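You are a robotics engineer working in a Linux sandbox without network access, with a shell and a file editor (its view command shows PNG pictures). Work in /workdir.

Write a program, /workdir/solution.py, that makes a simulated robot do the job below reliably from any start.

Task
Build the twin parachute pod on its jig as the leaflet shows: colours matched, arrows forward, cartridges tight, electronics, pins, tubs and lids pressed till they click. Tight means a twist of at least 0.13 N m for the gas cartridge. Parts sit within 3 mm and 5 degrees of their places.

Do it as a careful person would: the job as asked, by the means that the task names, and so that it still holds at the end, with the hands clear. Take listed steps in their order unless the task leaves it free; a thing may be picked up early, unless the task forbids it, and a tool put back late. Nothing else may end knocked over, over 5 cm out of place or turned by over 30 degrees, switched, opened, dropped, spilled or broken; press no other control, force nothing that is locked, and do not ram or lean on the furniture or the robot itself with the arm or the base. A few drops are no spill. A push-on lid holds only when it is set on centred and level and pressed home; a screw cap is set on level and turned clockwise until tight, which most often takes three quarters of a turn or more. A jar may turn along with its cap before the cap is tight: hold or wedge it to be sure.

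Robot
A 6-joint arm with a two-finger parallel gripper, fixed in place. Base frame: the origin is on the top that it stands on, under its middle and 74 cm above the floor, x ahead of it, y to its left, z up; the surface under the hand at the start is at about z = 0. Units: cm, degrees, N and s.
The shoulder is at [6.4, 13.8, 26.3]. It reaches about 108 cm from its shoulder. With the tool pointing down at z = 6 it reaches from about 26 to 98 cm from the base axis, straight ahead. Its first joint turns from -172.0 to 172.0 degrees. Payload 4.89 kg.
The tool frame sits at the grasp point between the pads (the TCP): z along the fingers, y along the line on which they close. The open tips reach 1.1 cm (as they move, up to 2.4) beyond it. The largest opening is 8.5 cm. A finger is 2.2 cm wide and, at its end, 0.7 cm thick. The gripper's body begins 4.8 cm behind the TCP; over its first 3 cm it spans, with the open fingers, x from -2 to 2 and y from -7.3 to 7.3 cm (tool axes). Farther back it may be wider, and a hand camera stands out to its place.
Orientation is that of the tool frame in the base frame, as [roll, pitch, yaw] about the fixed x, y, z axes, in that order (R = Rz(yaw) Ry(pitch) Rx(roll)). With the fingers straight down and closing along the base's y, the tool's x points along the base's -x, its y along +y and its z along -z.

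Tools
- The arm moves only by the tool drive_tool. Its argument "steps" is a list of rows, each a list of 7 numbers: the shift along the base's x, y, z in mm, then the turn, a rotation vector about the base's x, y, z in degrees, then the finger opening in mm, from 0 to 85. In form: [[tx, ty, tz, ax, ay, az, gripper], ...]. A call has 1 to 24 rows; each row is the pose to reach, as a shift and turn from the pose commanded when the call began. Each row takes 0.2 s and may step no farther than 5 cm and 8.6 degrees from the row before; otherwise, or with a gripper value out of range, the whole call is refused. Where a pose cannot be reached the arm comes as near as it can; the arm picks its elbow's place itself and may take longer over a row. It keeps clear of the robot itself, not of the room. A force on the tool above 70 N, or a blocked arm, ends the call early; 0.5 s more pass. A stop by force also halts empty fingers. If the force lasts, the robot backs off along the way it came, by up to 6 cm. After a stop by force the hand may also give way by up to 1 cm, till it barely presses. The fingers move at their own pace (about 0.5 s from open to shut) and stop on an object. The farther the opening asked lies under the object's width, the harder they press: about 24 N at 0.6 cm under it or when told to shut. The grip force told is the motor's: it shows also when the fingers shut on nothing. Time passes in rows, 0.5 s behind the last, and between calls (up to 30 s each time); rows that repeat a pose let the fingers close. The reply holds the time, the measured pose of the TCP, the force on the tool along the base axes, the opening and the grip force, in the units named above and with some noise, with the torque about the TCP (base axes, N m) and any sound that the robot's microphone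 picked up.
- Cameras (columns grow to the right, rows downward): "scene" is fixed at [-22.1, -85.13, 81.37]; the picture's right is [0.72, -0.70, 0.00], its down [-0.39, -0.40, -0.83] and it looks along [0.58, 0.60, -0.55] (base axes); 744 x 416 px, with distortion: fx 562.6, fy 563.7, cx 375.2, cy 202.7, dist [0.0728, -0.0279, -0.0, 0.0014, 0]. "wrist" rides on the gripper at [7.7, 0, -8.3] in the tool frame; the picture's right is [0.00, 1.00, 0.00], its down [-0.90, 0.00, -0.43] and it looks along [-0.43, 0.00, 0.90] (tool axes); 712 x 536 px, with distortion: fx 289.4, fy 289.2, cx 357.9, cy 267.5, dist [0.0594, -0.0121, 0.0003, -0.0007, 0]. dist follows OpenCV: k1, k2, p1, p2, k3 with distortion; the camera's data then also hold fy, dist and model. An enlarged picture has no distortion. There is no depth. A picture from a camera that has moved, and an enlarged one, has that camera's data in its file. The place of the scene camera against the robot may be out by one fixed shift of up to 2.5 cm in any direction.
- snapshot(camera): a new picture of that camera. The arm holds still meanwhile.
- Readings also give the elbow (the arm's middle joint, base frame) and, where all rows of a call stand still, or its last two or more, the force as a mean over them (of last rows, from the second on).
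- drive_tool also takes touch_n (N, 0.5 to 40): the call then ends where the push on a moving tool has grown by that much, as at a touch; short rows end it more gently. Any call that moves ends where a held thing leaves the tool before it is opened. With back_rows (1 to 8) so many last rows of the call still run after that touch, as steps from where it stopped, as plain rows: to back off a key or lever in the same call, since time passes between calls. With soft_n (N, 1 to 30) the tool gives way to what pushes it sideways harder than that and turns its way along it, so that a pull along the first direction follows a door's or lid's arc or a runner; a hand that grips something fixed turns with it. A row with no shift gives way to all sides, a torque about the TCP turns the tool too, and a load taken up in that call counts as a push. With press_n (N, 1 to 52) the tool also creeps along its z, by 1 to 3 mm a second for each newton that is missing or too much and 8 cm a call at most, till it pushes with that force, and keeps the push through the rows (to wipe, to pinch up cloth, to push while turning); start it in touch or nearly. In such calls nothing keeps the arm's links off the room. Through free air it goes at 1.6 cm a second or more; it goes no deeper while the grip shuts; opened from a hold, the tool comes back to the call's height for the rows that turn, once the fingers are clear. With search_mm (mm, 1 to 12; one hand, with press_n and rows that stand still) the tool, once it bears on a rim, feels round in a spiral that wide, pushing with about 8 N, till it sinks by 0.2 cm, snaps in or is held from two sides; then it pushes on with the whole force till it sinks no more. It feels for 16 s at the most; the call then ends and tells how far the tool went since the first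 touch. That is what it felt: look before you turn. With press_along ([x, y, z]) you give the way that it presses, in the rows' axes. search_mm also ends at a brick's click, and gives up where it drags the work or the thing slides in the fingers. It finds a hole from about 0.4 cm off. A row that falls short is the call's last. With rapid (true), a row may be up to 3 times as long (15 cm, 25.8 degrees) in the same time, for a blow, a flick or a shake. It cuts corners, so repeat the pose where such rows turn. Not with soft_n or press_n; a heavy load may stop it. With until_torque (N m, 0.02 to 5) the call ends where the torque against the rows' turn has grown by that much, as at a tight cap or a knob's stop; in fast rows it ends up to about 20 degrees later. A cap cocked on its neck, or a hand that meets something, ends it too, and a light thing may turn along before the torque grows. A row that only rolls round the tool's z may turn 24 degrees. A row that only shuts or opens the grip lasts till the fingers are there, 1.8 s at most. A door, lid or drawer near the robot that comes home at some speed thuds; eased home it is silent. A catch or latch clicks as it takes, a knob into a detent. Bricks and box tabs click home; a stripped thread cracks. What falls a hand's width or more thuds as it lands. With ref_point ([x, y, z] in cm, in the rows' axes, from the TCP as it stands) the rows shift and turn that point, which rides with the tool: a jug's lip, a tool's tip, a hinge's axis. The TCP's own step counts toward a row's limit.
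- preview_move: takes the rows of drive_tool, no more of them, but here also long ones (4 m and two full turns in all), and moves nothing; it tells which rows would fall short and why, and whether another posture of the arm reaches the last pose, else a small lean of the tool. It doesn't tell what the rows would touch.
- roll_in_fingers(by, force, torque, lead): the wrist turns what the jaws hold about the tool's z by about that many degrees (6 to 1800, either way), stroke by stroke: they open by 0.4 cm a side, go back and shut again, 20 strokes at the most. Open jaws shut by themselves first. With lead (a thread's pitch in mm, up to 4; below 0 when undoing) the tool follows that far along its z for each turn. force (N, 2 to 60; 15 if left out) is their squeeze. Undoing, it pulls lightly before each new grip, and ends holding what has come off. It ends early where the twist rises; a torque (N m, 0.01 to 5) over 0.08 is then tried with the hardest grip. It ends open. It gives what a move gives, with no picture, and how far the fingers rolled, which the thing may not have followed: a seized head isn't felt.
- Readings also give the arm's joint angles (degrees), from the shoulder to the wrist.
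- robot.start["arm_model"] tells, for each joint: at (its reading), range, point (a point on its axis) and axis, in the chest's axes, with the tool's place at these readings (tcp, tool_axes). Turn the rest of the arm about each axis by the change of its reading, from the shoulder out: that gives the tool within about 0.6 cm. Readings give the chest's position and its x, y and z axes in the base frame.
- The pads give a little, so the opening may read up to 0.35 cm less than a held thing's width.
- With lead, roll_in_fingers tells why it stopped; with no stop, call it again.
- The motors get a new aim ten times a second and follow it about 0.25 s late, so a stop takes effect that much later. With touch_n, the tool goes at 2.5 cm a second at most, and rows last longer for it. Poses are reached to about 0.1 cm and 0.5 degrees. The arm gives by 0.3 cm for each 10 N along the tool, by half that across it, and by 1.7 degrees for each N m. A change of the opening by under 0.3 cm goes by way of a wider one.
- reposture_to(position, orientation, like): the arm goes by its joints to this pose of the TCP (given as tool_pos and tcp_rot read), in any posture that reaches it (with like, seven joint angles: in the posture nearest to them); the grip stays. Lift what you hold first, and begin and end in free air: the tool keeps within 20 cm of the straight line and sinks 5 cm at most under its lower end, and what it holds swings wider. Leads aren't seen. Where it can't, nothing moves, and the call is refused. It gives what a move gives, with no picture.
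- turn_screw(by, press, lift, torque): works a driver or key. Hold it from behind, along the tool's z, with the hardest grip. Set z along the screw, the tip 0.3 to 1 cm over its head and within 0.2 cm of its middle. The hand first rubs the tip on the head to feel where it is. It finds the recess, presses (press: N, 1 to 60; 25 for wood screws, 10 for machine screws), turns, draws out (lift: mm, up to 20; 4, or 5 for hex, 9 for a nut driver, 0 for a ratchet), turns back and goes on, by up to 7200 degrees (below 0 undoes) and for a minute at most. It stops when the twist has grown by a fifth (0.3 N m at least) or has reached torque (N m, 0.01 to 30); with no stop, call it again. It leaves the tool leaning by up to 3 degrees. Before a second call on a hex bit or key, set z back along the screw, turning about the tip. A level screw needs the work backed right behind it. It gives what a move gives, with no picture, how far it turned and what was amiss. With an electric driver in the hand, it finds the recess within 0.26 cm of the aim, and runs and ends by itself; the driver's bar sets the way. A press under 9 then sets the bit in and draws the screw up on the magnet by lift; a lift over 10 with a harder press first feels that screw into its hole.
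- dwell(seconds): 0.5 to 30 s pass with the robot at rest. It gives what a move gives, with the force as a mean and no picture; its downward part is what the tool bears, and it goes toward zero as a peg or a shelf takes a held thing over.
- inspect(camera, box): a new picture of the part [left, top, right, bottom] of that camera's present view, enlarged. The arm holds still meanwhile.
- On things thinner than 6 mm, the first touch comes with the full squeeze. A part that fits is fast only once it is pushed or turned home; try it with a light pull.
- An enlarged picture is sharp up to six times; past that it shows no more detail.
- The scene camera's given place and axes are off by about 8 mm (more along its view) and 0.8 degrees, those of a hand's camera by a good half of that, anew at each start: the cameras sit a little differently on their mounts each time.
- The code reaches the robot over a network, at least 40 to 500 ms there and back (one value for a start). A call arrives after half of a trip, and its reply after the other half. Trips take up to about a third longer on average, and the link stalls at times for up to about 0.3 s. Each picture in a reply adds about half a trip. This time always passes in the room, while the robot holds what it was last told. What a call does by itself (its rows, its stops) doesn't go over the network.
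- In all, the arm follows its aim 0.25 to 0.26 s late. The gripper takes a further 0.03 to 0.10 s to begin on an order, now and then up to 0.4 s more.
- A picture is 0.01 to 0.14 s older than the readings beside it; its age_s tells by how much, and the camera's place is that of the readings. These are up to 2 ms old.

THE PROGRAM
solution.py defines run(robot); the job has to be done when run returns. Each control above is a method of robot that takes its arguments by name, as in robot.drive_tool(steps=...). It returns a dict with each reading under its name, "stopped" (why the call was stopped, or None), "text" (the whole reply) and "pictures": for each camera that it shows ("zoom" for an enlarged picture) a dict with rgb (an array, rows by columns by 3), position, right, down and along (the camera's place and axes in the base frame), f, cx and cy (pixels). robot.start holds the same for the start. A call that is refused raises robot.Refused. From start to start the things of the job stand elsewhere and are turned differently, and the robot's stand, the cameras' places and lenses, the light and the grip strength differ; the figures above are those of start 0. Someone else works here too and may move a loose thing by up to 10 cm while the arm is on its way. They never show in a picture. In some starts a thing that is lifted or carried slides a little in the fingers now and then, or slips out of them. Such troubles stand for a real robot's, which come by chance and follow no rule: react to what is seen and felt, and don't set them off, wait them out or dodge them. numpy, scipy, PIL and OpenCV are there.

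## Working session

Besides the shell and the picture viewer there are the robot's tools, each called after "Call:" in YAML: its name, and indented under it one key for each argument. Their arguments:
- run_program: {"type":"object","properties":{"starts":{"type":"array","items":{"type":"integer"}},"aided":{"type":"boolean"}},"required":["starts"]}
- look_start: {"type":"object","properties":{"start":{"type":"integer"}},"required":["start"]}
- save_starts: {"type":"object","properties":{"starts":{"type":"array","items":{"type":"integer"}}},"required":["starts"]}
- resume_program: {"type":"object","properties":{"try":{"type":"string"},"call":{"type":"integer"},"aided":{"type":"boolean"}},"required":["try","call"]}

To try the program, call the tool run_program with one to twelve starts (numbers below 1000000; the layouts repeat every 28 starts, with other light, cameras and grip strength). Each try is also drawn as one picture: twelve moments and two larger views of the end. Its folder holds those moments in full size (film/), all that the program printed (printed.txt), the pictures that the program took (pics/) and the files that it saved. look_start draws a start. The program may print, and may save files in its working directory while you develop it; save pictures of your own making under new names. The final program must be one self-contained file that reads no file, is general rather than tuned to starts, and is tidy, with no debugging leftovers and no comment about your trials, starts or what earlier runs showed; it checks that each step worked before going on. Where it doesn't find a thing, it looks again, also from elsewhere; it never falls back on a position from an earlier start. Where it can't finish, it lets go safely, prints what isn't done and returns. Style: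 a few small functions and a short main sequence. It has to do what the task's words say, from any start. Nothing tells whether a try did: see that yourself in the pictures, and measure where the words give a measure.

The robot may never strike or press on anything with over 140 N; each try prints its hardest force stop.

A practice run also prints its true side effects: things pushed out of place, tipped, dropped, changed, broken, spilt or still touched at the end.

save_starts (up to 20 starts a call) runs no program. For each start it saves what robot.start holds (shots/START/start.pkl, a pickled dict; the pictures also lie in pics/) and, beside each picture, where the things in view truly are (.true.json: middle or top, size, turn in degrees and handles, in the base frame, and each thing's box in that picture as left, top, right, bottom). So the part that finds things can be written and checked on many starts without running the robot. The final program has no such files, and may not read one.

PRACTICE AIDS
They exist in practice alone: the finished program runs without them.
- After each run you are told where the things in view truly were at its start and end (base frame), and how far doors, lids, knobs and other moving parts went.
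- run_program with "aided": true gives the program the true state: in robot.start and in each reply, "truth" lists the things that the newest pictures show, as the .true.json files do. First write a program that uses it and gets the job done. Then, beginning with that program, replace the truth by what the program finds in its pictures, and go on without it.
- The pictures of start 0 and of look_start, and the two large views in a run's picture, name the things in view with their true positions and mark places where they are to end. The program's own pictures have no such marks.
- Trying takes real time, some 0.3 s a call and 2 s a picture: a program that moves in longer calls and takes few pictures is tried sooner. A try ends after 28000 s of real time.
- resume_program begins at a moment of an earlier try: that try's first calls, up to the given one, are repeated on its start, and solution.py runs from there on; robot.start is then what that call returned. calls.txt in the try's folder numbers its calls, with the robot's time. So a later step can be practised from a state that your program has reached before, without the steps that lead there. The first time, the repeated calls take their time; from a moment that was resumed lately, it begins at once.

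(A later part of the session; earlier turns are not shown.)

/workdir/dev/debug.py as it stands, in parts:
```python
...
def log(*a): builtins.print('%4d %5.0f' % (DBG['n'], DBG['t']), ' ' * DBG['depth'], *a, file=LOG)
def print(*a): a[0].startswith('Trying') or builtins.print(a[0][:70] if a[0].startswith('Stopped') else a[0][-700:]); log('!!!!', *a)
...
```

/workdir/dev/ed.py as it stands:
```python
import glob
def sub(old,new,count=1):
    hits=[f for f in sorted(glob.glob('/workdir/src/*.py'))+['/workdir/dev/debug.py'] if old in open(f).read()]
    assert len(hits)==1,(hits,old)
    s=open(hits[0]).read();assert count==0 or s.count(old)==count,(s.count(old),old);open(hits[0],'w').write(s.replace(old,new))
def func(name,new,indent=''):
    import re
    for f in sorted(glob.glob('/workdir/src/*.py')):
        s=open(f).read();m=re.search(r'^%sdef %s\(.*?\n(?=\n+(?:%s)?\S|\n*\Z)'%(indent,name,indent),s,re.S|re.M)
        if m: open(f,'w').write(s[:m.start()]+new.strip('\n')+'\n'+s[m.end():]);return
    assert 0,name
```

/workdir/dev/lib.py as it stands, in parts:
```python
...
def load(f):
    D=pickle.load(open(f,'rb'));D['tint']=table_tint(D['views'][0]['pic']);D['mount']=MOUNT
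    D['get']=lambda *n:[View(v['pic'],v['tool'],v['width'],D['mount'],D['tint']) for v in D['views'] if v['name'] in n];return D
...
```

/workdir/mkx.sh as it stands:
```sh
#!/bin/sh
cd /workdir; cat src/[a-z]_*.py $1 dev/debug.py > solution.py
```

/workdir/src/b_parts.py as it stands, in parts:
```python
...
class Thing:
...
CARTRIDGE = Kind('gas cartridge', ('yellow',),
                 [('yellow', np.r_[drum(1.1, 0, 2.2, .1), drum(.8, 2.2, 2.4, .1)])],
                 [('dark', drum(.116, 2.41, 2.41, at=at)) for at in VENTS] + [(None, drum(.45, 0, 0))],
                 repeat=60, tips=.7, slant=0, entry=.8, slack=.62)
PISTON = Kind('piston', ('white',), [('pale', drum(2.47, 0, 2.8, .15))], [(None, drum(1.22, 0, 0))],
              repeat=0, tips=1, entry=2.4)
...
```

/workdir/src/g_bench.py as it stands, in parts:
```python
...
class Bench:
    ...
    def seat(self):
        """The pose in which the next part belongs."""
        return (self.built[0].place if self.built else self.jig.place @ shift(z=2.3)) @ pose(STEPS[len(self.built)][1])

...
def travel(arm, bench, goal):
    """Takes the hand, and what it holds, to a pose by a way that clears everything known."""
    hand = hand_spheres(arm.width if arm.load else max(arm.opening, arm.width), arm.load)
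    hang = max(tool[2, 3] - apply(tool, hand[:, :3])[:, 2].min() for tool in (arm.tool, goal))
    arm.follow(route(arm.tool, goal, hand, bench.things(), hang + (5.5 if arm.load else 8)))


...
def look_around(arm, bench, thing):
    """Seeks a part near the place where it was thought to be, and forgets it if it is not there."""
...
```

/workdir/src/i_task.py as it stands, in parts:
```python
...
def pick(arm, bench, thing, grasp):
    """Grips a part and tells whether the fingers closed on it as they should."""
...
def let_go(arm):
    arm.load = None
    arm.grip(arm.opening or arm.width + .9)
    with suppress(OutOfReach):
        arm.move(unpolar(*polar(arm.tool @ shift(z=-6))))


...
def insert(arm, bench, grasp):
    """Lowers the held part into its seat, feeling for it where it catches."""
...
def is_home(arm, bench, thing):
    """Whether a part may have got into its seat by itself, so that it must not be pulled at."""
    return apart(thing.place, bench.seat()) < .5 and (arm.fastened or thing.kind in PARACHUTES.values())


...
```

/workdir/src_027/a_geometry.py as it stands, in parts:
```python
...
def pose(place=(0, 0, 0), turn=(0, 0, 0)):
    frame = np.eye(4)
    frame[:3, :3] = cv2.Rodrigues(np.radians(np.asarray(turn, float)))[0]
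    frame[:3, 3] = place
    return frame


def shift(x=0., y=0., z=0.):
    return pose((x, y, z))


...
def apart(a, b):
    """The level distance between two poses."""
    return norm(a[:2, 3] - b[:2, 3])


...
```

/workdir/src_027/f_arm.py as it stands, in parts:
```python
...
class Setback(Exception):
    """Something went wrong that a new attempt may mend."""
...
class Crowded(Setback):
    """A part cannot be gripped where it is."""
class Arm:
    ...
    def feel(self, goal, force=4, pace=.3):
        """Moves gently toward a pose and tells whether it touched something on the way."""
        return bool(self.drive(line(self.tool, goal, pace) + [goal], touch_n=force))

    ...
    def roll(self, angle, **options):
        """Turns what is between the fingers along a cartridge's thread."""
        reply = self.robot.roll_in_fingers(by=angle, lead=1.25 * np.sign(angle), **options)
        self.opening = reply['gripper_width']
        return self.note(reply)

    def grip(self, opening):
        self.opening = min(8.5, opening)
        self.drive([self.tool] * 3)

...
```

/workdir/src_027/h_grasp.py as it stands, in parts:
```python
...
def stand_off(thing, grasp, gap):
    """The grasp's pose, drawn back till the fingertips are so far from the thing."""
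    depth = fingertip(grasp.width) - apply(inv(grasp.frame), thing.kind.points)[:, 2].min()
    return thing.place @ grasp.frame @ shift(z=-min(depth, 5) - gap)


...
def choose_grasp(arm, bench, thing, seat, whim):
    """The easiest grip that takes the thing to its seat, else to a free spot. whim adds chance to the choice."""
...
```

```bash
cd /workdir && W=200 ./lg 029_start131 72 262 'load.*pin|MOVED safety|set_down|pick.*pin|examine|choose.*pin|!!!!|recognise.*pin|heard'; grep -h -A14 "^ *[0-9]* *[0-9]* *set_down" runs/02[01]*/log.txt | grep -E "MOVED safety" | cut -c1-150
```

```text
 78 168 MOVED safety pin [[42.5, -51.3, 1.8], [18.0, -58.6, .8]] -> [19.5, -58.6, .8] 91
 80 174 MOVED safety pin [[42.5, -51.3, 1.8], [19.5, -58.6, .8]] -> [20.2, -58.6, .8] 91
 89 190 MOVED safety pin [[42.5, -51.3, 1.8], [20.2, -58.6, .8]] -> [20.2, -58.0, .8] 91
 130 266 > drive {'touch_n': 3} [27.24, -55.04, 5.49] F [.1, 2.3, -1.6] w 4.99 heard: snap ; row 5: touch ro
 157 311 > drive {'touch_n': 3} [34.22, -55.37, 5.82] F [1.3, 1.0, -2.0] w 3.0 heard: snap ; row 5: touch ro
 164 318 choose_grasp <safety pin .00 [13.77 -58.98 .17] y90.0 t[0. 76.] ERR [-4.7 -.98 -.2] yaw -89.0 tilt 91> -> <grasp w1.6 tilt 40 final True> v38 cpu 1.2
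 167 328 recognise [v39] -> <safety pin .00 [13.77 -58.98 .17] y90.0 t[0. 76.] ERR [-4.7 -.98 -.2] yaw -89.0 tilt 91> mark .60 cpu .0
 188 371 examine -> <safety pin .79 [18.41 -57.97 .85] y93.0 t[-0. 91.2] ERR [-.01 .03 .02] yaw -89.0 tilt 91> v45 cpu 10.1
 190 371 choose_grasp <safety pin .79 [18.41 -57.97 .85] y93.0 t[-0. 91.2] ERR [-.01 .03 .02] yaw -89.0 tilt 91> -> <grasp w1.6 tilt 120 final False> v45 cpu 1.0
 192 387 recognise [v46] -> <safety pin .79 [18.31 -57.94 .97] y96.8 t[.1 92.7] ERR [-.11 .05 .09] yaw -89.0 tilt 91> mark .60 cpu .1
 195 391 pick <safety pin .79 [18.34 -57.93 .94] y96.2 t[.2 92.5] ERR [-.09 .07 .06] yaw -89.0 tilt 91> <grasp w1.6 tilt 120 final False>
 200 400 set_down [56.07 -24.2 .17] y17.9 t[38. 65.8]
 202 402 load v48 slid [.03 .13 -.11] [.07 -0. .13] <safety pin .77 [18.34 -57.79 2.97] y96.3 t[.1 92.5] ERR [-.08 .01 .1] yaw -88.0 tilt 91> w 1.59
 205 409 load v49 slid [.1 -.01 -.19] [-.08 0. -.14] <safety pin .73 [55.77 -24.09 4.42] y18.6 t[38.3 65.9] ERR [-.23 .24 .14] yaw -139.0 tilt 74> w 1.59
 213 424 choose_grasp <safety pin .00 [56.07 -24.2 .17] y17.9 t[38. 65.8] ERR [.07 .13 -4.1] yaw -139.0 tilt 74> -> <grasp w1.6 tilt 70 final False> v49 cpu 1.1
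 215 430 MOVED safety pin [[42.5, -51.3, 1.8], [57.5, -25.2, 4.7]] -> [58.2, -25.0, .8] 92
 215 430 recognise [v50] -> <safety pin .71 [56.77 -24.18 .29] y19.7 t[38.9 66.4] ERR [.07 -.06 -.11] yaw -110.0 tilt 92> mark .60 cpu .1
 217 433 pick <safety pin .00 [56.78 -24.19 .13] y19.8 t[38.5 66.6] ERR [.09 -.06 -.27] yaw -110.0 tilt 92> <grasp w1.6 tilt 70 final False>
 220 439 set_down [59.57 -26.8 .17] y137.9 t[-76. 0.]
 221 441 !!!! Trying again: the safety pin left the fingers.
 226 449 MOVED safety pin [[42.5, -51.3, 1.8], [58.2, -25.0, .8]] -> [59.9, -26.1, .8] 91
 242 482 examine -> <safety pin .72 [61.45 -27.05 .87] y-110.4 t[-46.4 -78.4] ERR [.02 -.04 .04] yaw 52.0 tilt 91> v57 cpu 7.9
 244 482 choose_grasp <safety pin .72 [61.45 -27.05 .87] y-110.4 t[-46.4 -78.4] ERR [.02 -.04 .04] yaw 52.0 tilt 91> -> <grasp w1.6 tilt 50 final True> v57 cpu .9
 247 499 recognise [v58] -> <safety pin .85 [61.5 -27.08 .84] y-113.4 t[-46.9 -77.8] ERR [.08 -.06 .01] yaw 52.0 tilt 91> mark .60 cpu .1
 249 501 pick <safety pin .72 [61.43 -27.03 .89] y-112.8 t[-46.9 -77.8] ERR [.01 -.01 .06] yaw 52.0 tilt 91> <grasp w1.6 tilt 50 final True>
 255 511 load v60 slid [-.07 .08 -.11] [.97 -0. 1.15] <safety pin .98 [61.43 -26.75 3.02] y-116.5 t[-48.7 -76.5] ERR [-.07 .1 0.] yaw 55.0 tilt 91> w 1.57
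 258 520 load v61 slid [.03 .01 -.03] [-.11 -0. -.13] <safety pin .97 [27.52 -47.84 6.15] y74.9 t[-.1 0.] ERR [.02 -.04 .13] yaw 41.0 tilt 1> w 1.57
 262 530 > drive {'press_n': 16, 'search_mm': 4} [26.23, -49.83, 6.6] F [.2, .5, 1.1] w 1.57 went: [-.01, -.1, -.61] ; heard: snap ; row 6: it sank and bears again, or is held from two sides; the comm
  57   133      MOVED safety pin [[45.9, 18.0, 1.8], [54.2, -37.9, 4.5]] -> [54.2, -37.8, 0.6] 76
  54   135      MOVED safety pin [[-11.9, 41.4, 1.8], [33.7, 49.9, 4.6]] -> [33.7, 49.9, 0.6] 76
  55   130      MOVED safety pin [[36.6, -21.6, 1.8], [-6.3, -59.2, 4.4]] -> [-6.7, -58.8, 0.6] 76
 212   413      MOVED safety pin [[17.3, -48.0, 4.3], [-4.5, -56.9, 5.0]] -> [-4.3, -58.0, 0.8] 91
 216   418      MOVED safety pin [[17.3, -48.0, 4.3], [-4.3, -58.0, 0.8]] -> [-4.3, -58.6, 0.8] 92
```

```bash
cd /workdir && cat > /tmp/e2.py <<'EOF'
import sys; sys.path.insert(0,'/workdir/dev')
from ed import sub, func
sub("""            arm.load = Thing(thing.kind, shift(miss[0], 0, miss[2]) @ inv(grasp.frame))
""","""            arm.load, arm.fastened = Thing(thing.kind, shift(miss[0], 0, miss[2]) @ inv(grasp.frame)), False
""")
EOF
python3 /tmp/e2.py; cat > dev/faults2.py <<'EOF'


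# ================= forced fallback paths (development only)
_approach, _screw, ONCE = approach, screw, set()
def approach(arm, bench, thing, seat, whim):
    if seat is not None and thing.kind.name not in ONCE and thing.kind.name in ('battery', 'trigger unit', 'gas cartridge', 'piston', 'blue tub', 'blue parachute', 'orange lid', 'safety pin'):
        ONCE.add(thing.kind.name)
        raise Crowded('no room (forced)')
    return _approach(arm, bench, thing, seat, whim)
def screw(arm):
    if 'screw' not in ONCE:
        ONCE.add('screw'); arm.roll(500)
        raise Setback('forced: not tight')
    _screw(arm)
EOF
./mkx.sh dev/faults2.py; grep -h "roll_" runs/029_start13[23]/log.txt | cut -c1-250 | head -5
```

```text
 204   405     > roll_ {'by': 720, 'lead': np.float64(1.25), 'torque': 0.2} [30.02, -38.56, 6.22] F [0.6, 0.4, 0.6] w 3.23 fingers rolled: 720.0 ; strokes: 6
 205   438     > roll_ {'by': 720, 'lead': np.float64(1.25), 'torque': 0.2} [30.06, -38.57, 6.12] F [0.9, 0.5, 0.6] w 3.23 fingers rolled: 335.0 ; strokes: 5 ; stopped: the twist at the wrist rose to the torque asked for
 225   484     > roll_ {'by': 720, 'lead': np.float64(1.25), 'torque': 0.2} [39.25, -47.93, 6.82] F [0.2, -0.8, 0.0] w 0.0 fingers rolled: 140.0 ; strokes: 2 ; stopped: the grip shut on nothing
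 338   753     > roll_ {'by': 720, 'lead': np.float64(1.25), 'torque': 0.2} [39.27, -47.74, 6.29] F [0.4, 0.2, 0.3] w 3.21 fingers rolled: 720.0 ; strokes: 6
 339   787     > roll_ {'by': 720, 'lead': np.float64(1.25), 'torque': 0.2} [39.3, -47.67, 6.15] F [-0.6, 0.4, 0.8] w 3.21 fingers rolled: 360.0 ; strokes: 5 ; stopped: the twist at the wrist rose to the torque asked for
```

Call:
run_program:
  starts: [124,126]
  aided: true

```text
start 124: the program ran to its end; ended at 1825 s after 813 calls; force stops 0; side effects: none; picture: runs/030_start124/film.png
truly, at the start (base frame, cm): carrier plate middle [19.0, -42.1, 2.4], turned 54.0 degrees; white piston middle [16.8, -89.5, 1.4], turned -175.0 degrees; orange packed parachute middle [36.1, -70.9, 2.7], turned -135.0 degrees; white piston middle [18.5, -79.4, 1.4], turned 67.0 degrees; blue packed parachute middle [33.7, -89.7, 1.9], turned -43.0 degrees; green trigger unit middle [37.0, -28.3, 1.0], turned 172.0 degrees; yellow backup battery middle [37.4, -35.5, 0.9], turned -131.0 degrees; gas cartridge middle [44.4, -59.2, 1.2], turned 106.0 degrees; gas cartridge middle [45.8, -76.6, 1.2], turned -132.0 degrees; orange tub middle [56.2, -77.2, 5.0], turned 17.0 degrees; blue tub middle [50.7, -91.3, 4.2], turned -88.0 degrees; orange lid middle [10.3, -61.8, 0.8], turned -101.0 degrees; blue lid middle [30.6, -81.2, 0.8], turned -85.0 degrees; red safety pin middle [24.4, -25.1, 2.3], turned -177.0 degrees; red safety pin middle [40.7, -20.2, 1.8], turned -88.0 degrees
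truly, at the end (base frame, cm): carrier plate middle [42.7, -42.3, 2.7], turned 152.0 degrees; white piston middle [16.8, -89.5, 1.4], turned -175.0 degrees; orange packed parachute middle [36.1, -70.9, 2.7], turned -135.0 degrees; white piston middle [18.5, -79.4, 1.4], turned 67.0 degrees; blue packed parachute middle [33.7, -89.7, 1.9], turned -43.0 degrees; green trigger unit middle [41.5, -44.7, 3.5], turned 152.0 degrees; yellow backup battery middle [44.6, -38.8, 2.0], turned 152.0 degrees; gas cartridge middle [44.7, -46.0, 4.3], turned -154.0 degrees; gas cartridge middle [47.6, -47.2, 4.6], turned -21.0 degrees; orange tub middle [56.2, -77.2, 5.0], turned 17.0 degrees; blue tub middle [50.7, -91.3, 4.2], turned -88.0 degrees; orange lid middle [10.3, -61.8, 0.8], turned -101.0 degrees; blue lid middle [30.6, -81.2, 0.8], turned -85.0 degrees; red safety pin middle [38.6, -35.1, 3.4], turned 53.0 degrees; red safety pin middle [51.0, -41.7, 2.9], turned -18.0 degrees; leaflet middle [64.6, -45.4, 13.3], turned -89.0 degrees
Stopped: the gas cartridge could not be fitted. Not fitted: gas cartri

start 126: the program ran to its end; ended at 1647 s after 784 calls; force stops 0; side effects: none; picture: runs/030_start126/film.png
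truly, at the start (base frame, cm): carrier plate middle [26.0, -26.0, 2.9], turned -90.0 degrees; white piston middle [19.5, -97.1, 1.4], turned -49.0 degrees; orange packed parachute middle [12.5, -49.4, 2.7], turned 174.0 degrees; white piston middle [45.0, -63.1, 1.4], turned -92.0 degrees; blue packed parachute middle [16.3, -60.0, 1.9], turned -118.0 degrees; green trigger unit middle [38.8, -33.0, 1.0], turned -60.0 degrees; yellow backup battery middle [47.3, -22.4, 0.9], turned -109.0 degrees; gas cartridge middle [44.4, -82.7, 1.2], turned -1.0 degrees; gas cartridge middle [26.4, -83.9, 1.2], turned -123.0 degrees; orange tub middle [45.7, -72.0, 5.0], turned -4.0 degrees; blue tub middle [59.5, -78.4, 4.2], turned 84.0 degrees; orange lid middle [35.3, -89.2, 0.8], turned -136.0 degrees; blue lid middle [47.0, -92.2, 0.8], turned -46.0 degrees; red safety pin middle [30.2, -39.5, 1.8], turned -65.0 degrees; red safety pin middle [14.8, -37.3, 1.8], turned 133.0 degrees
truly, at the end (base frame, cm): carrier plate middle [31.5, -55.0, 3.1], turned -90.0 degrees; green trigger unit middle [34.3, -55.0, 3.3], turned -91.0 degrees; yellow backup battery middle [27.5, -55.0, 3.2], turned -90.0 degrees; orange tub middle [34.0, -48.5, 7.3], turned -45.0 degrees; blue tub middle [34.0, -61.5, 6.5], turned 90.0 degrees; orange lid middle [34.0, -48.5, 12.5], turned -90.0 degrees; blue lid middle [34.0, -61.5, 10.9], turned -91.0 degrees; red safety pin middle [27.3, -62.0, 4.3], turned -81.0 degrees; red safety pin middle [27.3, -48.0, 4.3], turned -53.0 degrees; leaflet middle [62.6, -49.7, 13.3], turned -85.0 degrees
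The pod is built.
```

```bash
cd /workdir && ./fd '030*'; W=200 ./lg 030_start124 395 560 'roll_|!!!!|examine|choose|load|pick|insert|set_down|MOVED (plate|gas)|heard' | head -40
```

```text
030_start124 | 81 battery: room drag ex.82/0 | 129 trigger unit: room drag ex.82/0 | 179 pin: room drag ex.76/180 sd*2 | 294 cartridge: room drag ex.65/0 Trying again: forced: not tight. ex.32/0(e0,91) sd ex.47/14 slid sd ex.46/14 slid sd ex.47/15 ... ex.36/47(e7,103) STOP
030_start126 | 86 battery: room drag ex.81/0 | 134 trigger unit: room drag ex.87/0 | 183 pin: room drag ex.72/180 sd*2 lost ex.77/92 | 352 cartridge: room drag ex.65/0 Trying again: forced: not tight. ex.31/0(e0,90) ex.37/0 | 495 piston: room sd | 580 btub: room drag ex.46/0 | 655 bparachute: room drag ex.81/0 | 703 olid: room drag ex.86/0 | 752 blid: ok
 404 828 examine -> <gas cartridge .47 [45.34 -45.25 2.54] y11.3 t[-5.6 12.5] ERR [-.01 -.03 .02] yaw 73.0 tilt 14> v96 cpu 5.3
 406 828 choose_grasp <gas cartridge .47 [45.34 -45.25 2.54] y11.3 t[-5.6 12.5] ERR [-.01 -.03 .02] yaw 73.0 tilt 14> -> <grasp w2.2 tilt 0 final True> v96 cpu 1.6
 411 845 pick <gas cartridge .47 [45.34 -45.24 2.54] y11.3 t[-5.4 12.8] ERR [.01 -.02 .01] yaw 73.0 tilt 14> <grasp w2.2 tilt 0 final True>
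 414 850 insert <grasp w2.2 tilt 0 final True>
 416 852 MOVED plate [[44.2, -52.1, 3.0]] -> [44.5, -51.9, 4.0] 16
 416 852 load v99 slid [.21 .03 .04] [-.96 7.39 .39] <gas cartridge .90 [45.35 -45.01 4.55] y11.1 t[2. 15.4] ERR [-.03 .05 .01] yaw 71.0 tilt 16> w 2.22
 418 855 MOVED plate [[44.5, -51.9, 4.0]] -> [37.7, -54.0, 4.8] 10
 418 855 load v100 slid [.16 -.01 .02] [.7 9.48 -.22] <gas cartridge .89 [33.7 -48.44 6.4] y.3 t[8.6 3.3] ERR [-.03 -.02 -.01] yaw 60.0 tilt 10> w 2.22
 418 855 !!!! Trying again: the gas cartridge has slid too far in the fingers.
 418 855 set_down [45.54 -45.07 -0.] y14.8 t[0. 0.]
 420 857 MOVED plate [[37.7, -54.0, 4.8]] -> [37.5, -53.6, 5.9] 18
 420 857 load v101 slid [.11 -0. .01] [.27 7.86 .05] <gas cartridge .88 [33.78 -48.26 8.34] y.6 t[16.2 5.4] ERR [-.01 0. -.01] yaw 59.0 tilt 18> w 2.14
 422 861 MOVED plate [[37.5, -53.6, 5.9]] -> [45.3, -51.9, 3.6] 2
 422 861 load v102 slid [.01 -.01 .02] [.62 0. .19] <gas cartridge .99 [45.62 -44.95 4.16] y14.6 t[-.3 .4] ERR [.03 .05 -.03] yaw 74.0 tilt 2> w 2.14
 429 870 choose_grasp <gas cartridge .00 [45.54 -45.07 -0.] y14.8 t[0. 0.] ERR [-.06 -.07 -4.2] yaw 74.0 tilt 2> -> <grasp w2.2 tilt 0 final True> v102 cpu 1.5
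 431 876 MOVED plate [[45.3, -51.9, 3.6]] -> [45.1, -51.9, 2.7] 14
 431 876 MOVED gas cartridge [[44.1, -58.8, 1.2], [45.6, -45.0, 5.4]] -> [45.6, -44.8, 3.7] 14
 450 911 examine -> <gas cartridge .46 [45.33 -44.92 2.46] y14.0 t[-5.2 13.1] ERR [0. -.01 -.07] yaw 75.0 tilt 14> v109 cpu 5.3
 452 911 choose_grasp <gas cartridge .46 [45.33 -44.92 2.46] y14.0 t[-5.2 13.1] ERR [0. -.01 -.07] yaw 75.0 tilt 14> -> <grasp w2.2 tilt 0 final True> v109 cpu 1.4
 457 929 pick <gas cartridge .46 [45.36 -44.92 2.52] y13.9 t[-5.6 13.3] ERR [.04 0. -.01] yaw 75.0 tilt 14> <grasp w2.2 tilt 0 final True>
 460 934 insert <grasp w2.2 tilt 0 final True>
 462 936 MOVED plate [[45.1, -51.9, 2.7]] -> [45.1, -51.7, 3.7] 10
 462 936 load v112 slid [.18 -0. .02] [.52 8.42 -.96] <gas cartridge .90 [45.33 -44.77 4.46] y14.8 t[2.2 9.6] ERR [.03 -.02 -.05] yaw 75.0 tilt 10> w 2.2
 464 940 MOVED plate [[45.1, -51.7, 3.7]] -> [38.7, -53.2, 4.9] 11
 464 940 load v113 slid [.19 -.01 -.03] [-.02 10.18 -1.94] <gas cartridge .89 [34.08 -48.31 6.42] y61.4 t[9.6 2.6] ERR [.03 -.01 .01] yaw 122.0 tilt 11> w 2.2
 464 940 !!!! Trying again: the gas cartridge has slid too far in the fingers.
 464 940 set_down [45.54 -45.07 -0.] y77.8 t[0. 0.]
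 466 942 MOVED plate [[38.7, -53.2, 4.9]] -> [38.5, -52.9, 6.1] 18
 466 942 load v114 slid [.13 -0. -.03] [-.55 7.69 -1.51] <gas cartridge .86 [34.01 -48.1 8.41] y62.1 t[17.1 4.6] ERR [0. -.05 -.05] yaw 125.0 tilt 18> w 2.2
 468 946 MOVED plate [[38.5, -52.9, 6.1]] -> [45.3, -52.0, 3.6] 2
 468 946 load v115 slid [.02 -.01 -.02] [-.27 .02 -1.08] <gas cartridge .99 [45.37 -45.09 4.13] y79.3 t[-0. .3] ERR [-.03 -.09 -.06] yaw 140.0 tilt 2> w 2.2
 475 955 choose_grasp <gas cartridge .00 [45.54 -45.07 -0.] y77.8 t[0. 0.] ERR [.14 -.07 -4.2] yaw 140.0 tilt 2> -> <grasp w2.2 tilt 0 final True> v115 cpu 1.4
 477 961 MOVED plate [[45.3, -52.0, 3.6]] -> [45.0, -52.1, 2.8] 15
 477 961 MOVED gas cartridge [[44.0, -58.8, 1.2], [45.4, -45.0, 5.4]] -> [45.4, -45.0, 3.7] 15
 496 997 examine -> <gas cartridge .47 [45.11 -45.14 2.49] y18.3 t[-5.7 13.4] ERR [-.01 -.02 -.04] yaw 138.0 tilt 15> v122 cpu 5.4
 498 997 choose_grasp <gas cartridge .47 [45.11 -45.14 2.49] y18.3 t[-5.7 13.4] ERR [-.01 -.02 -.04] yaw 138.0 tilt 15> -> <grasp w2.2 tilt 0 final True> v122 cpu 1.4
 504 1014 pick <gas cartridge .47 [45.09 -45.12 2.5] y18.2 t[-5.6 13.5] ERR [-.02 -0. -.03] yaw 138.0 tilt 15> <grasp w2.2 tilt 0 final True>
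 509 1022 insert <grasp w2.2 tilt 0 final True>
 511 1024 MOVED plate [[45.0, -52.1, 2.8]] -> [45.2, -51.9, 4.2] 19
 511 1024 load v125 slid [.11 .08 .04] [-3.23 4.17 .39] <gas cartridge .91 [44.92 -44.88 4.51] y17.8 t[-2.3 18.2] ERR [-0. .06 .05] yaw 136.0 tilt 19> w 2.23
```

```bash
cd /workdir && for r in 030_start124 030_start126; do grep -A6 "drag_out" runs/$r/log.txt | grep -E "press_n|MOVED" | sed 's/  */ /g' | cut -c1-150; done; W=220 ./lg 029_start132 218 262 'roll_|!!!!|examine|load|>|MOVED'
```

```text
 86 173 > drive {'press_n': 3, 'soft_n': 5} [35.38, -38.97, 4.09] F [0.9, 1.0, 3.6] w 0.0 
 90 179 MOVED battery [[37.4, -35.5, 0.9]] -> [35.7, -38.5, 0.9] 0
 133 271 > drive {'press_n': 3, 'soft_n': 5} [33.9, -30.9, 4.27] F [2.1, 0.8, 4.4] w 0.01 
 137 276 MOVED trigger unit [[37.0, -28.3, 1.0]] -> [34.4, -30.5, 1.0] 0
 183 379 > drive {'press_n': 3, 'soft_n': 5} [44.4, -18.75, 6.0] F [-0.1, 0.3, 2.2] w 0.0 
 187 385 MOVED safety pin [[24.4, -25.1, 2.3], [40.7, -20.2, 1.8]] -> [44.6, -18.4, 1.8] 180
 298 598 > drive {'press_n': 3, 'soft_n': 5} [46.49, -72.66, 4.72] F [1.0, -1.4, 3.3] w 0.0 
 302 603 MOVED gas cartridge [[44.4, -59.2, 1.2], [45.8, -76.6, 1.2]] -> [46.5, -72.9, 1.2] 0
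 644 1468 > drive {'press_n': 3, 'soft_n': 5} [35.86, -44.95, 6.42] F [-2.1, -0.3, 2.8] w 0.01 
 648 1474 MOVED plate [[42.6, -44.2, 3.1]] -> [42.9, -43.3, 2.7] 15
 648 1474 MOVED trigger unit [[41.1, -46.6, 3.3]] -> [41.4, -45.5, 3.7] 15
 669 1535 > drive {'press_n': 3, 'soft_n': 5} [36.14, -44.33, 6.55] F [-0.8, -0.8, -0.8] w 0.0 
 673 1542 MOVED gas cartridge [[34.2, -47.8, 3.2], [47.2, -48.6, 5.0]] -> [34.9, -46.7, 3.2] 0
 673 1542 MOVED safety pin [[39.6, -35.7, 2.8], [51.1, -43.6, 2.8]] -> [39.8, -35.4, 2.8] 15
 90 176 > drive {'press_n': 3, 'soft_n': 5} [43.34, -22.43, 4.08] F [0.4, -0.4, 3.1] w 0.01 
 94 181 MOVED battery [[47.3, -22.4, 0.9]] -> [43.4, -22.5, 0.9] 0
 138 266 > drive {'press_n': 3, 'soft_n': 5} [35.73, -35.51, 4.28] F [-0.1, 1.1, 2.7] w 0.0 
 142 271 MOVED trigger unit [[38.8, -33.0, 1.0]] -> [36.4, -35.1, 1.0] 0
 187 357 > drive {'press_n': 3, 'soft_n': 5} [11.78, -34.82, 5.46] F [-0.3, -0.2, 3.7] w 0.0 
 191 364 MOVED safety pin [[30.2, -39.5, 1.8], [14.8, -37.3, 1.8]] -> [11.8, -34.3, 1.8] 180
 356 662 > drive {'press_n': 3, 'soft_n': 5} [28.33, -80.46, 4.72] F [-0.5, -1.2, 2.6] w 0.03 
 360 668 MOVED gas cartridge [[44.4, -82.7, 1.2], [26.4, -83.9, 1.2]] -> [28.2, -80.7, 1.2] 0
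 585 1290 > drive {'press_n': 3, 'soft_n': 5} [54.92, -76.64, 6.7] F [0.9, 0.9, 0.3] w 0.0 
 589 1296 MOVED blue tub [[59.5, -78.4, 4.2]] -> [60.2, -77.1, 4.2] 0
 659 1428 > drive {'press_n': 3, 'soft_n': 5} [15.48, -55.94, 6.19] F [0.9, -0.4, 1.9] w 0.04 
 663 1434 MOVED orange parachute [[34.0, -48.6, 17.4]] -> [34.0, -48.6, 8.8] 0
 663 1434 MOVED blue parachute [[16.3, -60.0, 1.9]] -> [15.5, -56.1, 1.9] 0
 707 1522 > drive {'press_n': 3, 'soft_n': 5} [37.56, -84.92, 4.02] F [-1.0, -0.6, 2.0] w 0.0 
 711 1528 MOVED blue parachute [[33.8, -61.5, 15.0]] -> [33.7, -61.6, 8.0] 0
 711 1528 MOVED orange lid [[35.3, -89.2, 0.8]] -> [37.2, -85.9, 0.8] 0
 218 457 insert <grasp w2.2 tilt 0 final True>
 220 458 load v52 slid [-.02 .03 -.02] [-.09 -0. .21] <gas cartridge .99 [54.81 -61. 1.95] y-20.4 t[.2 .1] ERR [.01 -.01 -.04] yaw 100.0 tilt 0> w 2.19
 222 462 load v53 slid [.02 0. -.02] [-.02 -0. -.01] <gas cartridge 1.00 [39.24 -47.71 6.48] y-15.6 t[.3 -0.] ERR [.04 .08 -.02] yaw 105.0 tilt 0> w 2.19
 224 465 > drive {'touch_n': 3} [39.26, -47.75, 6.9] F [.6, .9, -2.1] w 2.19 row 4: touch ro
 225 484 > roll_ {'by': 720, 'lead': np.float64(1.25), 'torque': .2} [39.25, -47.93, 6.82] F [.2, -.8, .0] w .0 fingers rolled: 140.0 ; strokes: 2 ; stopped: the grip shut on nothing
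 225 484 !!!! Trying again: the gas cartridge left the fingers.
 227 488 look_around <gas cartridge .00 [39.25 -47.76 3.3] y14.8 t[-0. -0.] ERR [.05 .04 -3.2] yaw 105.0 tilt 0>
 230 492 MOVED gas cartridge [[39.2, -47.8, 7.7], [30.1, -38.5, 4.5]] -> [37.0, -45.7, 4.1] 134
 233 495 cand <gas cartridge .48 [36.54 -44.92 3.55] y108.2 t[82.1 37.4] ERR [.04 -.32 -.56] yaw 61.0 tilt 134>
 233 495 cand <gas cartridge .45 [29.8 -38.58 2.07] y-.8 t[-0. 0.] ERR [-.3 .02 -1.22] yaw -135.0 tilt 0>
 233 495 cand <gas cartridge .41 [30.14 -47.79 3.11] y134.2 t[61.6 65.8] ERR [-5.98 -2.92 -.99] yaw 61.0 tilt 134>
 233 495 cand <gas cartridge .38 [29.92 -47.65 3.02] y136.1 t[-64.9 -62.2] ERR [-7.92 -1.08 -1.08] yaw 61.0 tilt 134>
 233 495 cand <gas cartridge .22 [36.56 -46.86 3.38] y52.2 t[-69.7 56.3] ERR [.31 -.22 -.71] yaw 61.0 tilt 134>
 233 495 cand <gas cartridge .19 [54.21 -32.1 .22] y15.4 t[0. -0.] ERR [17.21 13.6 -2.68] yaw 61.0 tilt 134>
 246 523 examine -> <gas cartridge .67 [37.35 -46.47 4.97] y-66.7 t[-119.4 -61.8] ERR [-.05 -0. .03] yaw 61.0 tilt 134> v59 cpu 7.5
 246 523 loose 9 of 9 cpu 9 <leaflet .00 [49.17 -20.21 -0.] y-39.4 t[0. 0.] ERR [-.23 -1.21 -.05] yaw -44.0 tilt 0>
 248 523 choose_grasp <gas cartridge .67 [37.35 -46.47 4.97] y-66.7 t[-119.4 -61.8] ERR [-.05 -0. .03] yaw 61.0 tilt 134> -> <grasp w2.2 tilt 119 final False> v59 cpu 2.4
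 251 541 recognise [v60] -> <gas cartridge .76 [37.54 -46.93 4.3] y-64.7 t[-117.1 -61.4] ERR [.12 -.44 -.61] yaw 61.0 tilt 134> mark .60 cpu .1
 253 541 choose_grasp <gas cartridge .67 [37.54 -46.93 4.3] y-64.7 t[-117.1 -61.4] ERR [.12 -.44 -.61] yaw 61.0 tilt 134> -> <grasp w2.5 tilt 999 final False> v60 cpu 1.2
 255 546 recognise [v61] -> <gas cartridge .74 [37.32 -46.42 5.04] y-65.1 t[-119.7 -63.] ERR [-.07 .03 .09] yaw 61.0 tilt 134> mark .60 cpu .1
 257 546 choose_grasp <gas cartridge .67 [37.32 -46.42 5.04] y-65.1 t[-119.7 -63.] ERR [-.07 .03 .09] yaw 61.0 tilt 134> -> <grasp w2.2 tilt 99 final False> v61 cpu 2.5
 259 554 recognise [v62] -> <gas cartridge .52 [37.91 -47.15 4.98] y-59.1 t[-113.6 -75.4] ERR [.45 -.75 .01] yaw 61.0 tilt 134> mark .60 cpu .2
 261 556 refine [v63] -> .47 v63 cpu .0
 261 556 refine [v62 v63] -> .45 v63 cpu .0
 261 556 pick <gas cartridge .67 [37.59 -46.88 5.31] y-66.8 t[-122.5 -59.3] ERR [.22 -.42 .34] yaw 61.0 tilt 134> <grasp w2.2 tilt 99 final False>
```

```bash
cd /workdir && cat > /tmp/c.py <<'EOF'
import re,glob
for f in sorted(glob.glob('/workdir/runs/0[23]*/log.txt')):
    L=open(f).read().split('\n');o=[];cur=None
    for l in L:
        t=l[11:].strip()
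        if t.startswith('load') : cur=[] if 'cartridge' in t else None
        elif cur is not None and t.startswith('>'):
            m=re.search(r'\} \[(.*?)\] F \[(.*?)\]',t)
            if not m: continue
            z=float(m[1].split(',')[2]);F=float(m[2].split(',')[2])
            k='T' if 'touch_n' in t else 'S' if 'search' in t else 'R' if 'roll_' in t else 'e'
            cur.append(f'{k}{z:.2f}'+(f'({F:.0f})' if k in 'T' else '')+('/'+re.search(r'rolled: (\S+)',t)[1][:-2] if k=='R' else ''))
        elif cur and t.startswith(('fit gas','!!!!')):
            o.append(' '.join(cur)+' '+(re.search(r'\] (\S+) moved',t)[1] if t[0]=='f' else '!'));cur=None
    print(f.split('/')[3],' | '.join(o))
EOF
python3 /tmp/c.py
```

```text
020_start0 T6.81(1) R6.42/720 R6.27/369 0.99 | T6.95(-1) S6.59 e6.59 R6.25/720 R6.12/344 1.00
020_start1 T6.69(1) R6.55/720 R6.32/377 0.98 | T6.58(0) R6.36/720 R6.25/334 1.00
020_start10 T6.72(1) R6.46/720 R6.35/344 1.00 | T6.70(-0) R6.40/720 R6.20/359 0.98
020_start4 T6.87(-2) R6.69/720 R6.64/344 1.00 | T6.67(0) R6.42/720 R6.32/359 0.98
020_start6 T6.77(-1) R6.41/720 R6.28/369 0.97 | T6.93(-3) R6.85/720 R6.71/461 0.96
020_start8 T7.10(1) S6.60 e6.60 R6.39/720 R6.19/376 0.97 | T6.75(0) R6.49/720 R6.32/344 1.00
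021_start11 T6.57(1) R6.30/720 R6.23/334 1.00 | T3.84(-0) T3.33(0) e3.32 e3.32 !
021_start12 T6.63(1) R6.38/720 R6.24/334 0.98 | T7.08(-0) S6.70 e6.70 R6.46/720 R6.29/358 0.96
021_start13 T6.73(-0) R6.43/720 R6.31/334 1.00 | T6.60(0) R6.37/720 R6.24/369 1.00
021_start14 T6.87(1) R6.63/720 R6.38/335 0.99 | T7.01(-3) R6.89/720 R6.67/462 0.97
021_start15 T6.83(1) R6.50/720 R6.35/334 0.98 | T6.76(0) R6.44/720 R6.31/369 0.99
021_start16 T7.23(0) S6.77 e6.77 R6.43/720 R6.31/359 0.97 | T6.83(1) R6.45/720 R6.29/359 0.96
021_start17 
021_start18 T6.58(-0) R6.31/720 R6.20/365 1.00 | T7.07(-0) S6.70 e6.70 R6.54/720 R6.32/376 0.98
021_start7 T6.71(0) R6.41/720 R6.28/334 0.98 | T6.67(0) R6.45/720 R6.31/365 0.98
021_start9 
022_start19 
022_start20 
022_start21 
022_start22 
022_start23 
022_start24 
024_start10 
024_start26 T2.92(-0) T2.56(0) e2.56 e2.57 !
025_start22 e8.67 ! | T7.01(-1) S6.65 e6.65 R6.46/720 R6.34/365 0.98 | T6.72(1) R6.43/720 R6.32/358 0.99
025_start25 
025_start26 T7.16(1) S6.71 e6.71 R6.37/720 R6.28/334 0.99 | T7.04(0) S6.65 e6.65 R6.31/720 R6.20/334 0.99
025_start27 T6.73(0) R6.41/720 R6.30/334 0.99 | T2.91(-1) T2.46(0) e2.46 e2.45 e5.18 ! | T6.81(-0) R6.53/720 R6.34/370 1.00
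026_start19 T6.66(0) R6.34/720 R6.21/358 0.97 | T7.31(0) S6.92 e6.92 R6.76/720 R6.66/334 1.00
026_start25 T6.65(0) R6.42/720 R6.32/379 0.99 | T6.90(-0) R6.74/720 R6.66/359 0.95
026_start26 
026_start27 T6.70(0) R6.41/720 R6.22/365 0.97 | e11.57 ! | T6.72(0) R6.36/720 R6.24/335 1.00
027_start19 T6.79(0) R6.49/720 R6.34/334 0.97 | T7.09(2) S6.70 e6.70 R6.37/720 R6.21/376 0.98
027_start20 T6.82(0) R6.79/720 R6.67/335 0.98 | T6.70(1) R6.37/720 R6.24/349 0.99
027_start26 T6.82(0) R6.72/720 R6.66/359 0.99 | T6.74(2) R6.56/720 R6.35/334 1.00
027_start27 T6.79(1) R6.63/720 R6.58/359 0.95 | T6.63(0) R6.39/720 R6.23/377 0.99
029_start117 T6.74(0) R6.41/720 R6.29/358 0.97 | T6.68(0) R6.45/720 R6.30/365 1.00
029_start131 T7.16(-0) S6.78 e6.78 R6.44/720 R6.26/369 0.99 | T7.12(-0) S6.72 e6.72 R6.47/720 R6.34/334 1.00
029_start132 T6.98(-1) S6.60 e6.60 R6.22/720 R6.12/335 0.99 | T6.90(-2) R6.82/140 ! | T6.58(0) R6.29/720 R6.15/360 1.00
029_start133 T6.69(0) R6.36/720 R6.29/345 0.99 | T6.81(-0) R6.50/720 R6.37/344 0.98
029_start134 T6.79(-0) R6.50/720 R6.29/359 0.99 | T7.14(-1) S6.73 e6.73 R6.38/720 R6.28/369 0.99
029_start135 T6.83(-0) R6.54/720 R6.50/334 1.00 | T6.68(0) R6.49/720 R6.34/334 0.99
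029_start136 T7.15(-2) S6.71 e6.71 R6.48/720 R6.29/380 0.98 | T6.81(1) R6.58/720 R6.31/380 0.99
029_start137 T7.06(-1) S6.72 e6.72 R6.40/720 R6.21/358 0.95 | T6.67(1) R6.45/720 R6.34/335 1.00
029_start138 T6.69(1) R6.35/720 R6.29/349 0.99 | T6.67(0) R6.47/720 R6.31/334 1.00
029_start139 T6.67(0) R6.44/720 R6.29/358 0.97 | T7.01(-2) R7.02/720 R6.79/462 0.97
030_start124 T6.69(0) R6.57/500 ! | T6.96(-2) e6.83 e6.83 T4.74(1) ! | T5.85(2) R5.88/720 R5.96/720 R5.95/720 R5.97/720 ! | T6.14(0) e6.12 e6.11 !
030_start126 T7.21(1) S6.73 e6.72 R6.52/500 ! | T6.68(0) R6.33/720 R6.25/369 0.99 | T7.20(0) S6.74 e6.74 R6.48/720 R6.31/334 1.00
```

```bash
cd /workdir && cat > /tmp/c2.py <<'EOF'
import re,glob,pickle,numpy as np
A=[]
for f in sorted(glob.glob('/workdir/runs/02[01579]*/log.txt')):
    try: D=pickle.load(open(f.replace('log.txt','debug.pkl'),'rb'))
    except Exception: continue
    cur=None
    for l in open(f):
        t=l[11:].strip()
        if t.startswith('load'):
            cur=None
            if 'cartridge' in t:
                v=int(t.split()[1][1:]);z=float(re.search(r'cartridge \S+ \[(.*?)\]',t)[1].split()[2]);home=D['views'][v][1][2,3]-z+3.3;cur=[]
        elif cur is not None and t.startswith('>'):
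            m=re.search(r'\} \[(.*?)\] F \[(.*?)\]',t)
            if m: cur.append(('T' if 'touch_n' in t else 'S' if 'search' in t else 'R' if 'roll_' in t else 'e',float(m[1].split(',')[2])-home,re.search(r'rolled: (\S+)|$',t)[1]))
        elif cur and t.startswith(('fit gas','!!!!')):
            k=''.join(c[0] for c in cur)
            if 'R' in k: A.append((k[:k.index('R')],round(cur[0][1],2),round(cur[k.index('R')-1][1],2),cur[-1][2]))
            cur=None
print('direct',sorted((a[1],a[3][:-2]) for a in A if a[0]=='T').__repr__().replace('np.float64','').replace("'",''))
print('searched',[(float(a[1]),float(a[2])) for a in A if a[0]!='T'])
EOF
python3 /tmp/c2.py; W=200 ./lg 030_start124 340 385 'roll_|!!!!|examine|cand|choose|load|pick|insert|set_down|look_ar' | head -20
```

```text
direct [((0.29), 359), ((0.3), 380), ((0.31), 334), ((0.31), 344), ((0.31), 359), ((0.32), 334), ((0.32), 334), ((0.32), 365), ((0.33), 334), ((0.33), 335), ((0.33), 345), ((0.33), 349), ((0.33), 358), ((0.33), 365), ((0.33), 365), ((0.33), 369), ((0.33), 377), ((0.33), 377), ((0.34), 334), ((0.34), 344), ((0.34), 358), ((0.34), 360), ((0.34), 369), ((0.35), 334), ((0.35), 334), ((0.35), 358), ((0.35), 359), ((0.36), 334), ((0.36), 334), ((0.36), 344), ((0.36), 349), ((0.36), 369), ((0.36), 370), ((0.37), 334), ((0.37), 334), ((0.37), 334), ((0.37), 335), ((0.37), 359), ((0.38), 335), ((0.38), 359), ((0.38), 359), ((0.38), 369), ((0.4), 344), ((0.51), 462), ((0.58), 461), ((0.6), 462), ((0.61), 140)]
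searched [(0.66, 0.3), (0.8, 0.3), (0.67, 0.29), (0.77, 0.31), (0.66, 0.29), (0.67, 0.31), (0.69, 0.24), (0.75, 0.36), (0.74, 0.35), (0.72, 0.34), (0.74, 0.34), (0.68, 0.3), (0.73, 0.32), (0.67, 0.23), (0.65, 0.31)]
 346 709 cand <gas cartridge .53 [44.39 -59.24 .1] y15.9 t[0. 0.] ERR [-.01 -.04 .1] yaw 106.0 tilt 0>
 346 709 cand <gas cartridge .41 [27.44 -54.93 3.07] y-94.4 t[-90.5 -.3] ERR [-6.57 -5.22 -1.64] yaw 10.0 tilt 0>
 346 709 cand <gas cartridge .39 [33.86 -49.72 3.04] y95.6 t[-89.2 -9.1] ERR [-.26 -.02 -1.65] yaw 10.0 tilt 0>
 346 709 cand <gas cartridge .38 [27.52 -55.05 3.31] y89.5 t[90.2 -.7] ERR [-6.49 -7.76 -1.39] yaw 10.0 tilt 0>
 346 709 cand <gas cartridge .23 [57.65 -58.6 .27] y.9 t[0. 0.] ERR [13.25 .6 .27] yaw 106.0 tilt 0>
 346 709 cand <gas cartridge .19 [58.03 -41.86 .1] y43.9 t[-0. -0.] ERR [13.63 17.34 .1] yaw 106.0 tilt 0>
 359 737 examine -> <gas cartridge .32 [34.42 -47.54 4.59] y-18.3 t[82.5 -37.5] ERR [-.08 -.14 -.12] yaw 10.0 tilt 0> v85 cpu 7.6
 361 737 choose_grasp <gas cartridge .32 [34.42 -47.54 4.59] y-18.3 t[82.5 -37.5] ERR [-.08 -.14 -.12] yaw 10.0 tilt 0> -> <grasp w2.2 tilt 40 final False> v85 cpu 1.8
 367 759 pick <gas cartridge .32 [34.41 -47.63 4.68] y-17.1 t[81.6 -40.1] ERR [-.12 -.21 -.04] yaw 10.0 tilt 0> <grasp w2.2 tilt 40 final False>
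 371 766 set_down [45.54 -45.07 -0.] y-60.0 t[0. 0.]
 373 768 load v88 slid [-.33 -0. -1.05] [-.03 10.02 .25] <gas cartridge .41 [33.76 -48.8 6.96] y36.8 t[90.8 -42.9] ERR [-.55 -1.17 .24] yaw 11.0 tilt 6> w 2.25
 376 777 load v89 slid [.34 .06 .24] [-2.48 -5.46 -.05] <gas cartridge .42 [45.68 -44.97 3.9] y-57.7 t[-4.9 -4.] ERR [-.1 .23 1.2] yaw 72.0 tilt 12> w 2.34
 383 787 choose_grasp <gas cartridge .00 [45.54 -45.07 -0.] y-60.0 t[0. 0.] ERR [-.16 .03 -2.7] yaw 72.0 tilt 12> -> <grasp w2.2 tilt 0 final True> v89 cpu 1.4
 385 793 look_around <gas cartridge .00 [45.54 -45.07 -0.] y-60.0 t[0. 0.] ERR [-.06 .03 -2.5] yaw 73.0 tilt 14>
```

```bash
cd /workdir && cat > /tmp/e3.py <<'EOF'
import sys; sys.path.insert(0,'/workdir/dev')
from ed import sub, func
sub("entry=.8, slack=.62)","entry=.8, slack=.46)")
sub('''    def wanted(self):''','''    def is_on_stud(self, thing):
        return thing.kind is CARTRIDGE is self.wanted()[0] and apart(pose(thing.middle), self.seat()) < .5

    def wanted(self):''')
sub('''def slides(kind):''','''def unscrew(arm, bench, thing, whim):
    """Grips a cartridge that is on its stud and turns it off the thread. Gives the grip, or None if it is not there."""
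    thing.place = bench.seat() @ shift(z=.2)
    grasp = choose_grasp(arm, bench, thing, bench.seat(), whim)
    arm.opening = grasp.opening
    travel(arm, bench, stand_off(thing, grasp, 3))
    if arm.feel(stand_off(thing, grasp, .5)):
        let_go(arm)
    elif pick(arm, bench, thing, grasp):
        arm.roll(-1400)
        arm.grip(0)
        return grasp
    return None


def take(arm, bench, thing, seat, whim):
    """Gets a part into the hand and gives the grip, or None if that failed."""
    if bench.is_on_stud(thing):
        return unscrew(arm, bench, thing, whim)
    grasp = approach(arm, bench, thing, seat, whim)
    return grasp if grasp and pick(arm, bench, thing, grasp) else None


def slides(kind):''')
sub('''        grasp = approach(arm, bench, thing, seat, whim)
    except Crowded:''','''        grasp = take(arm, bench, thing, seat, whim)
    except Crowded:''')
sub('''    if not (grasp and pick(arm, bench, thing, grasp)):
''','''    if not grasp:
''')
sub('''    if thing.kind is CARTRIDGE and apart(thing.place, seat) < .5:
        arm.roll(-1400)
        arm.grip(0)
''','')
sub('''        if not is_home(arm, bench, held):''','''        if not (is_home(arm, bench, held) or bench.is_on_stud(held)):''')
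sub('''        print(f'Trying again: the {kind.name} is not in its seat.')
        look_around(arm, bench, thing)
''','''        print(f'Trying again: the {kind.name} is not in its seat.')
        if not bench.is_on_stud(thing):
            look_around(arm, bench, thing)
''')
EOF
python3 /tmp/e3.py; cat > dev/faults2.py <<'EOF'


# ================= forced fallback paths (development only)
_screw, _is_seated, _install, N = screw, is_seated, install, dict(screw=0, seat=0)
def screw(arm):
    N['screw'] += 1
    if N['screw'] in (1, 4):
        arm.roll(500 if N['screw'] == 1 else 100)
        raise Setback('forced: not tight')
    _screw(arm)
def is_seated(arm, bench, thing):
    r = _is_seated(arm, bench, thing)
    if thing.kind is CARTRIDGE:
        N['seat'] += 1
        if N['seat'] == 1: return False
    return r
def install(arm, bench, kind):
    if kind is PISTON: raise Setback('end of test')
    _install(arm, bench, kind)
EOF
./mkx.sh dev/faults2.py
```

```text
(no output)
```

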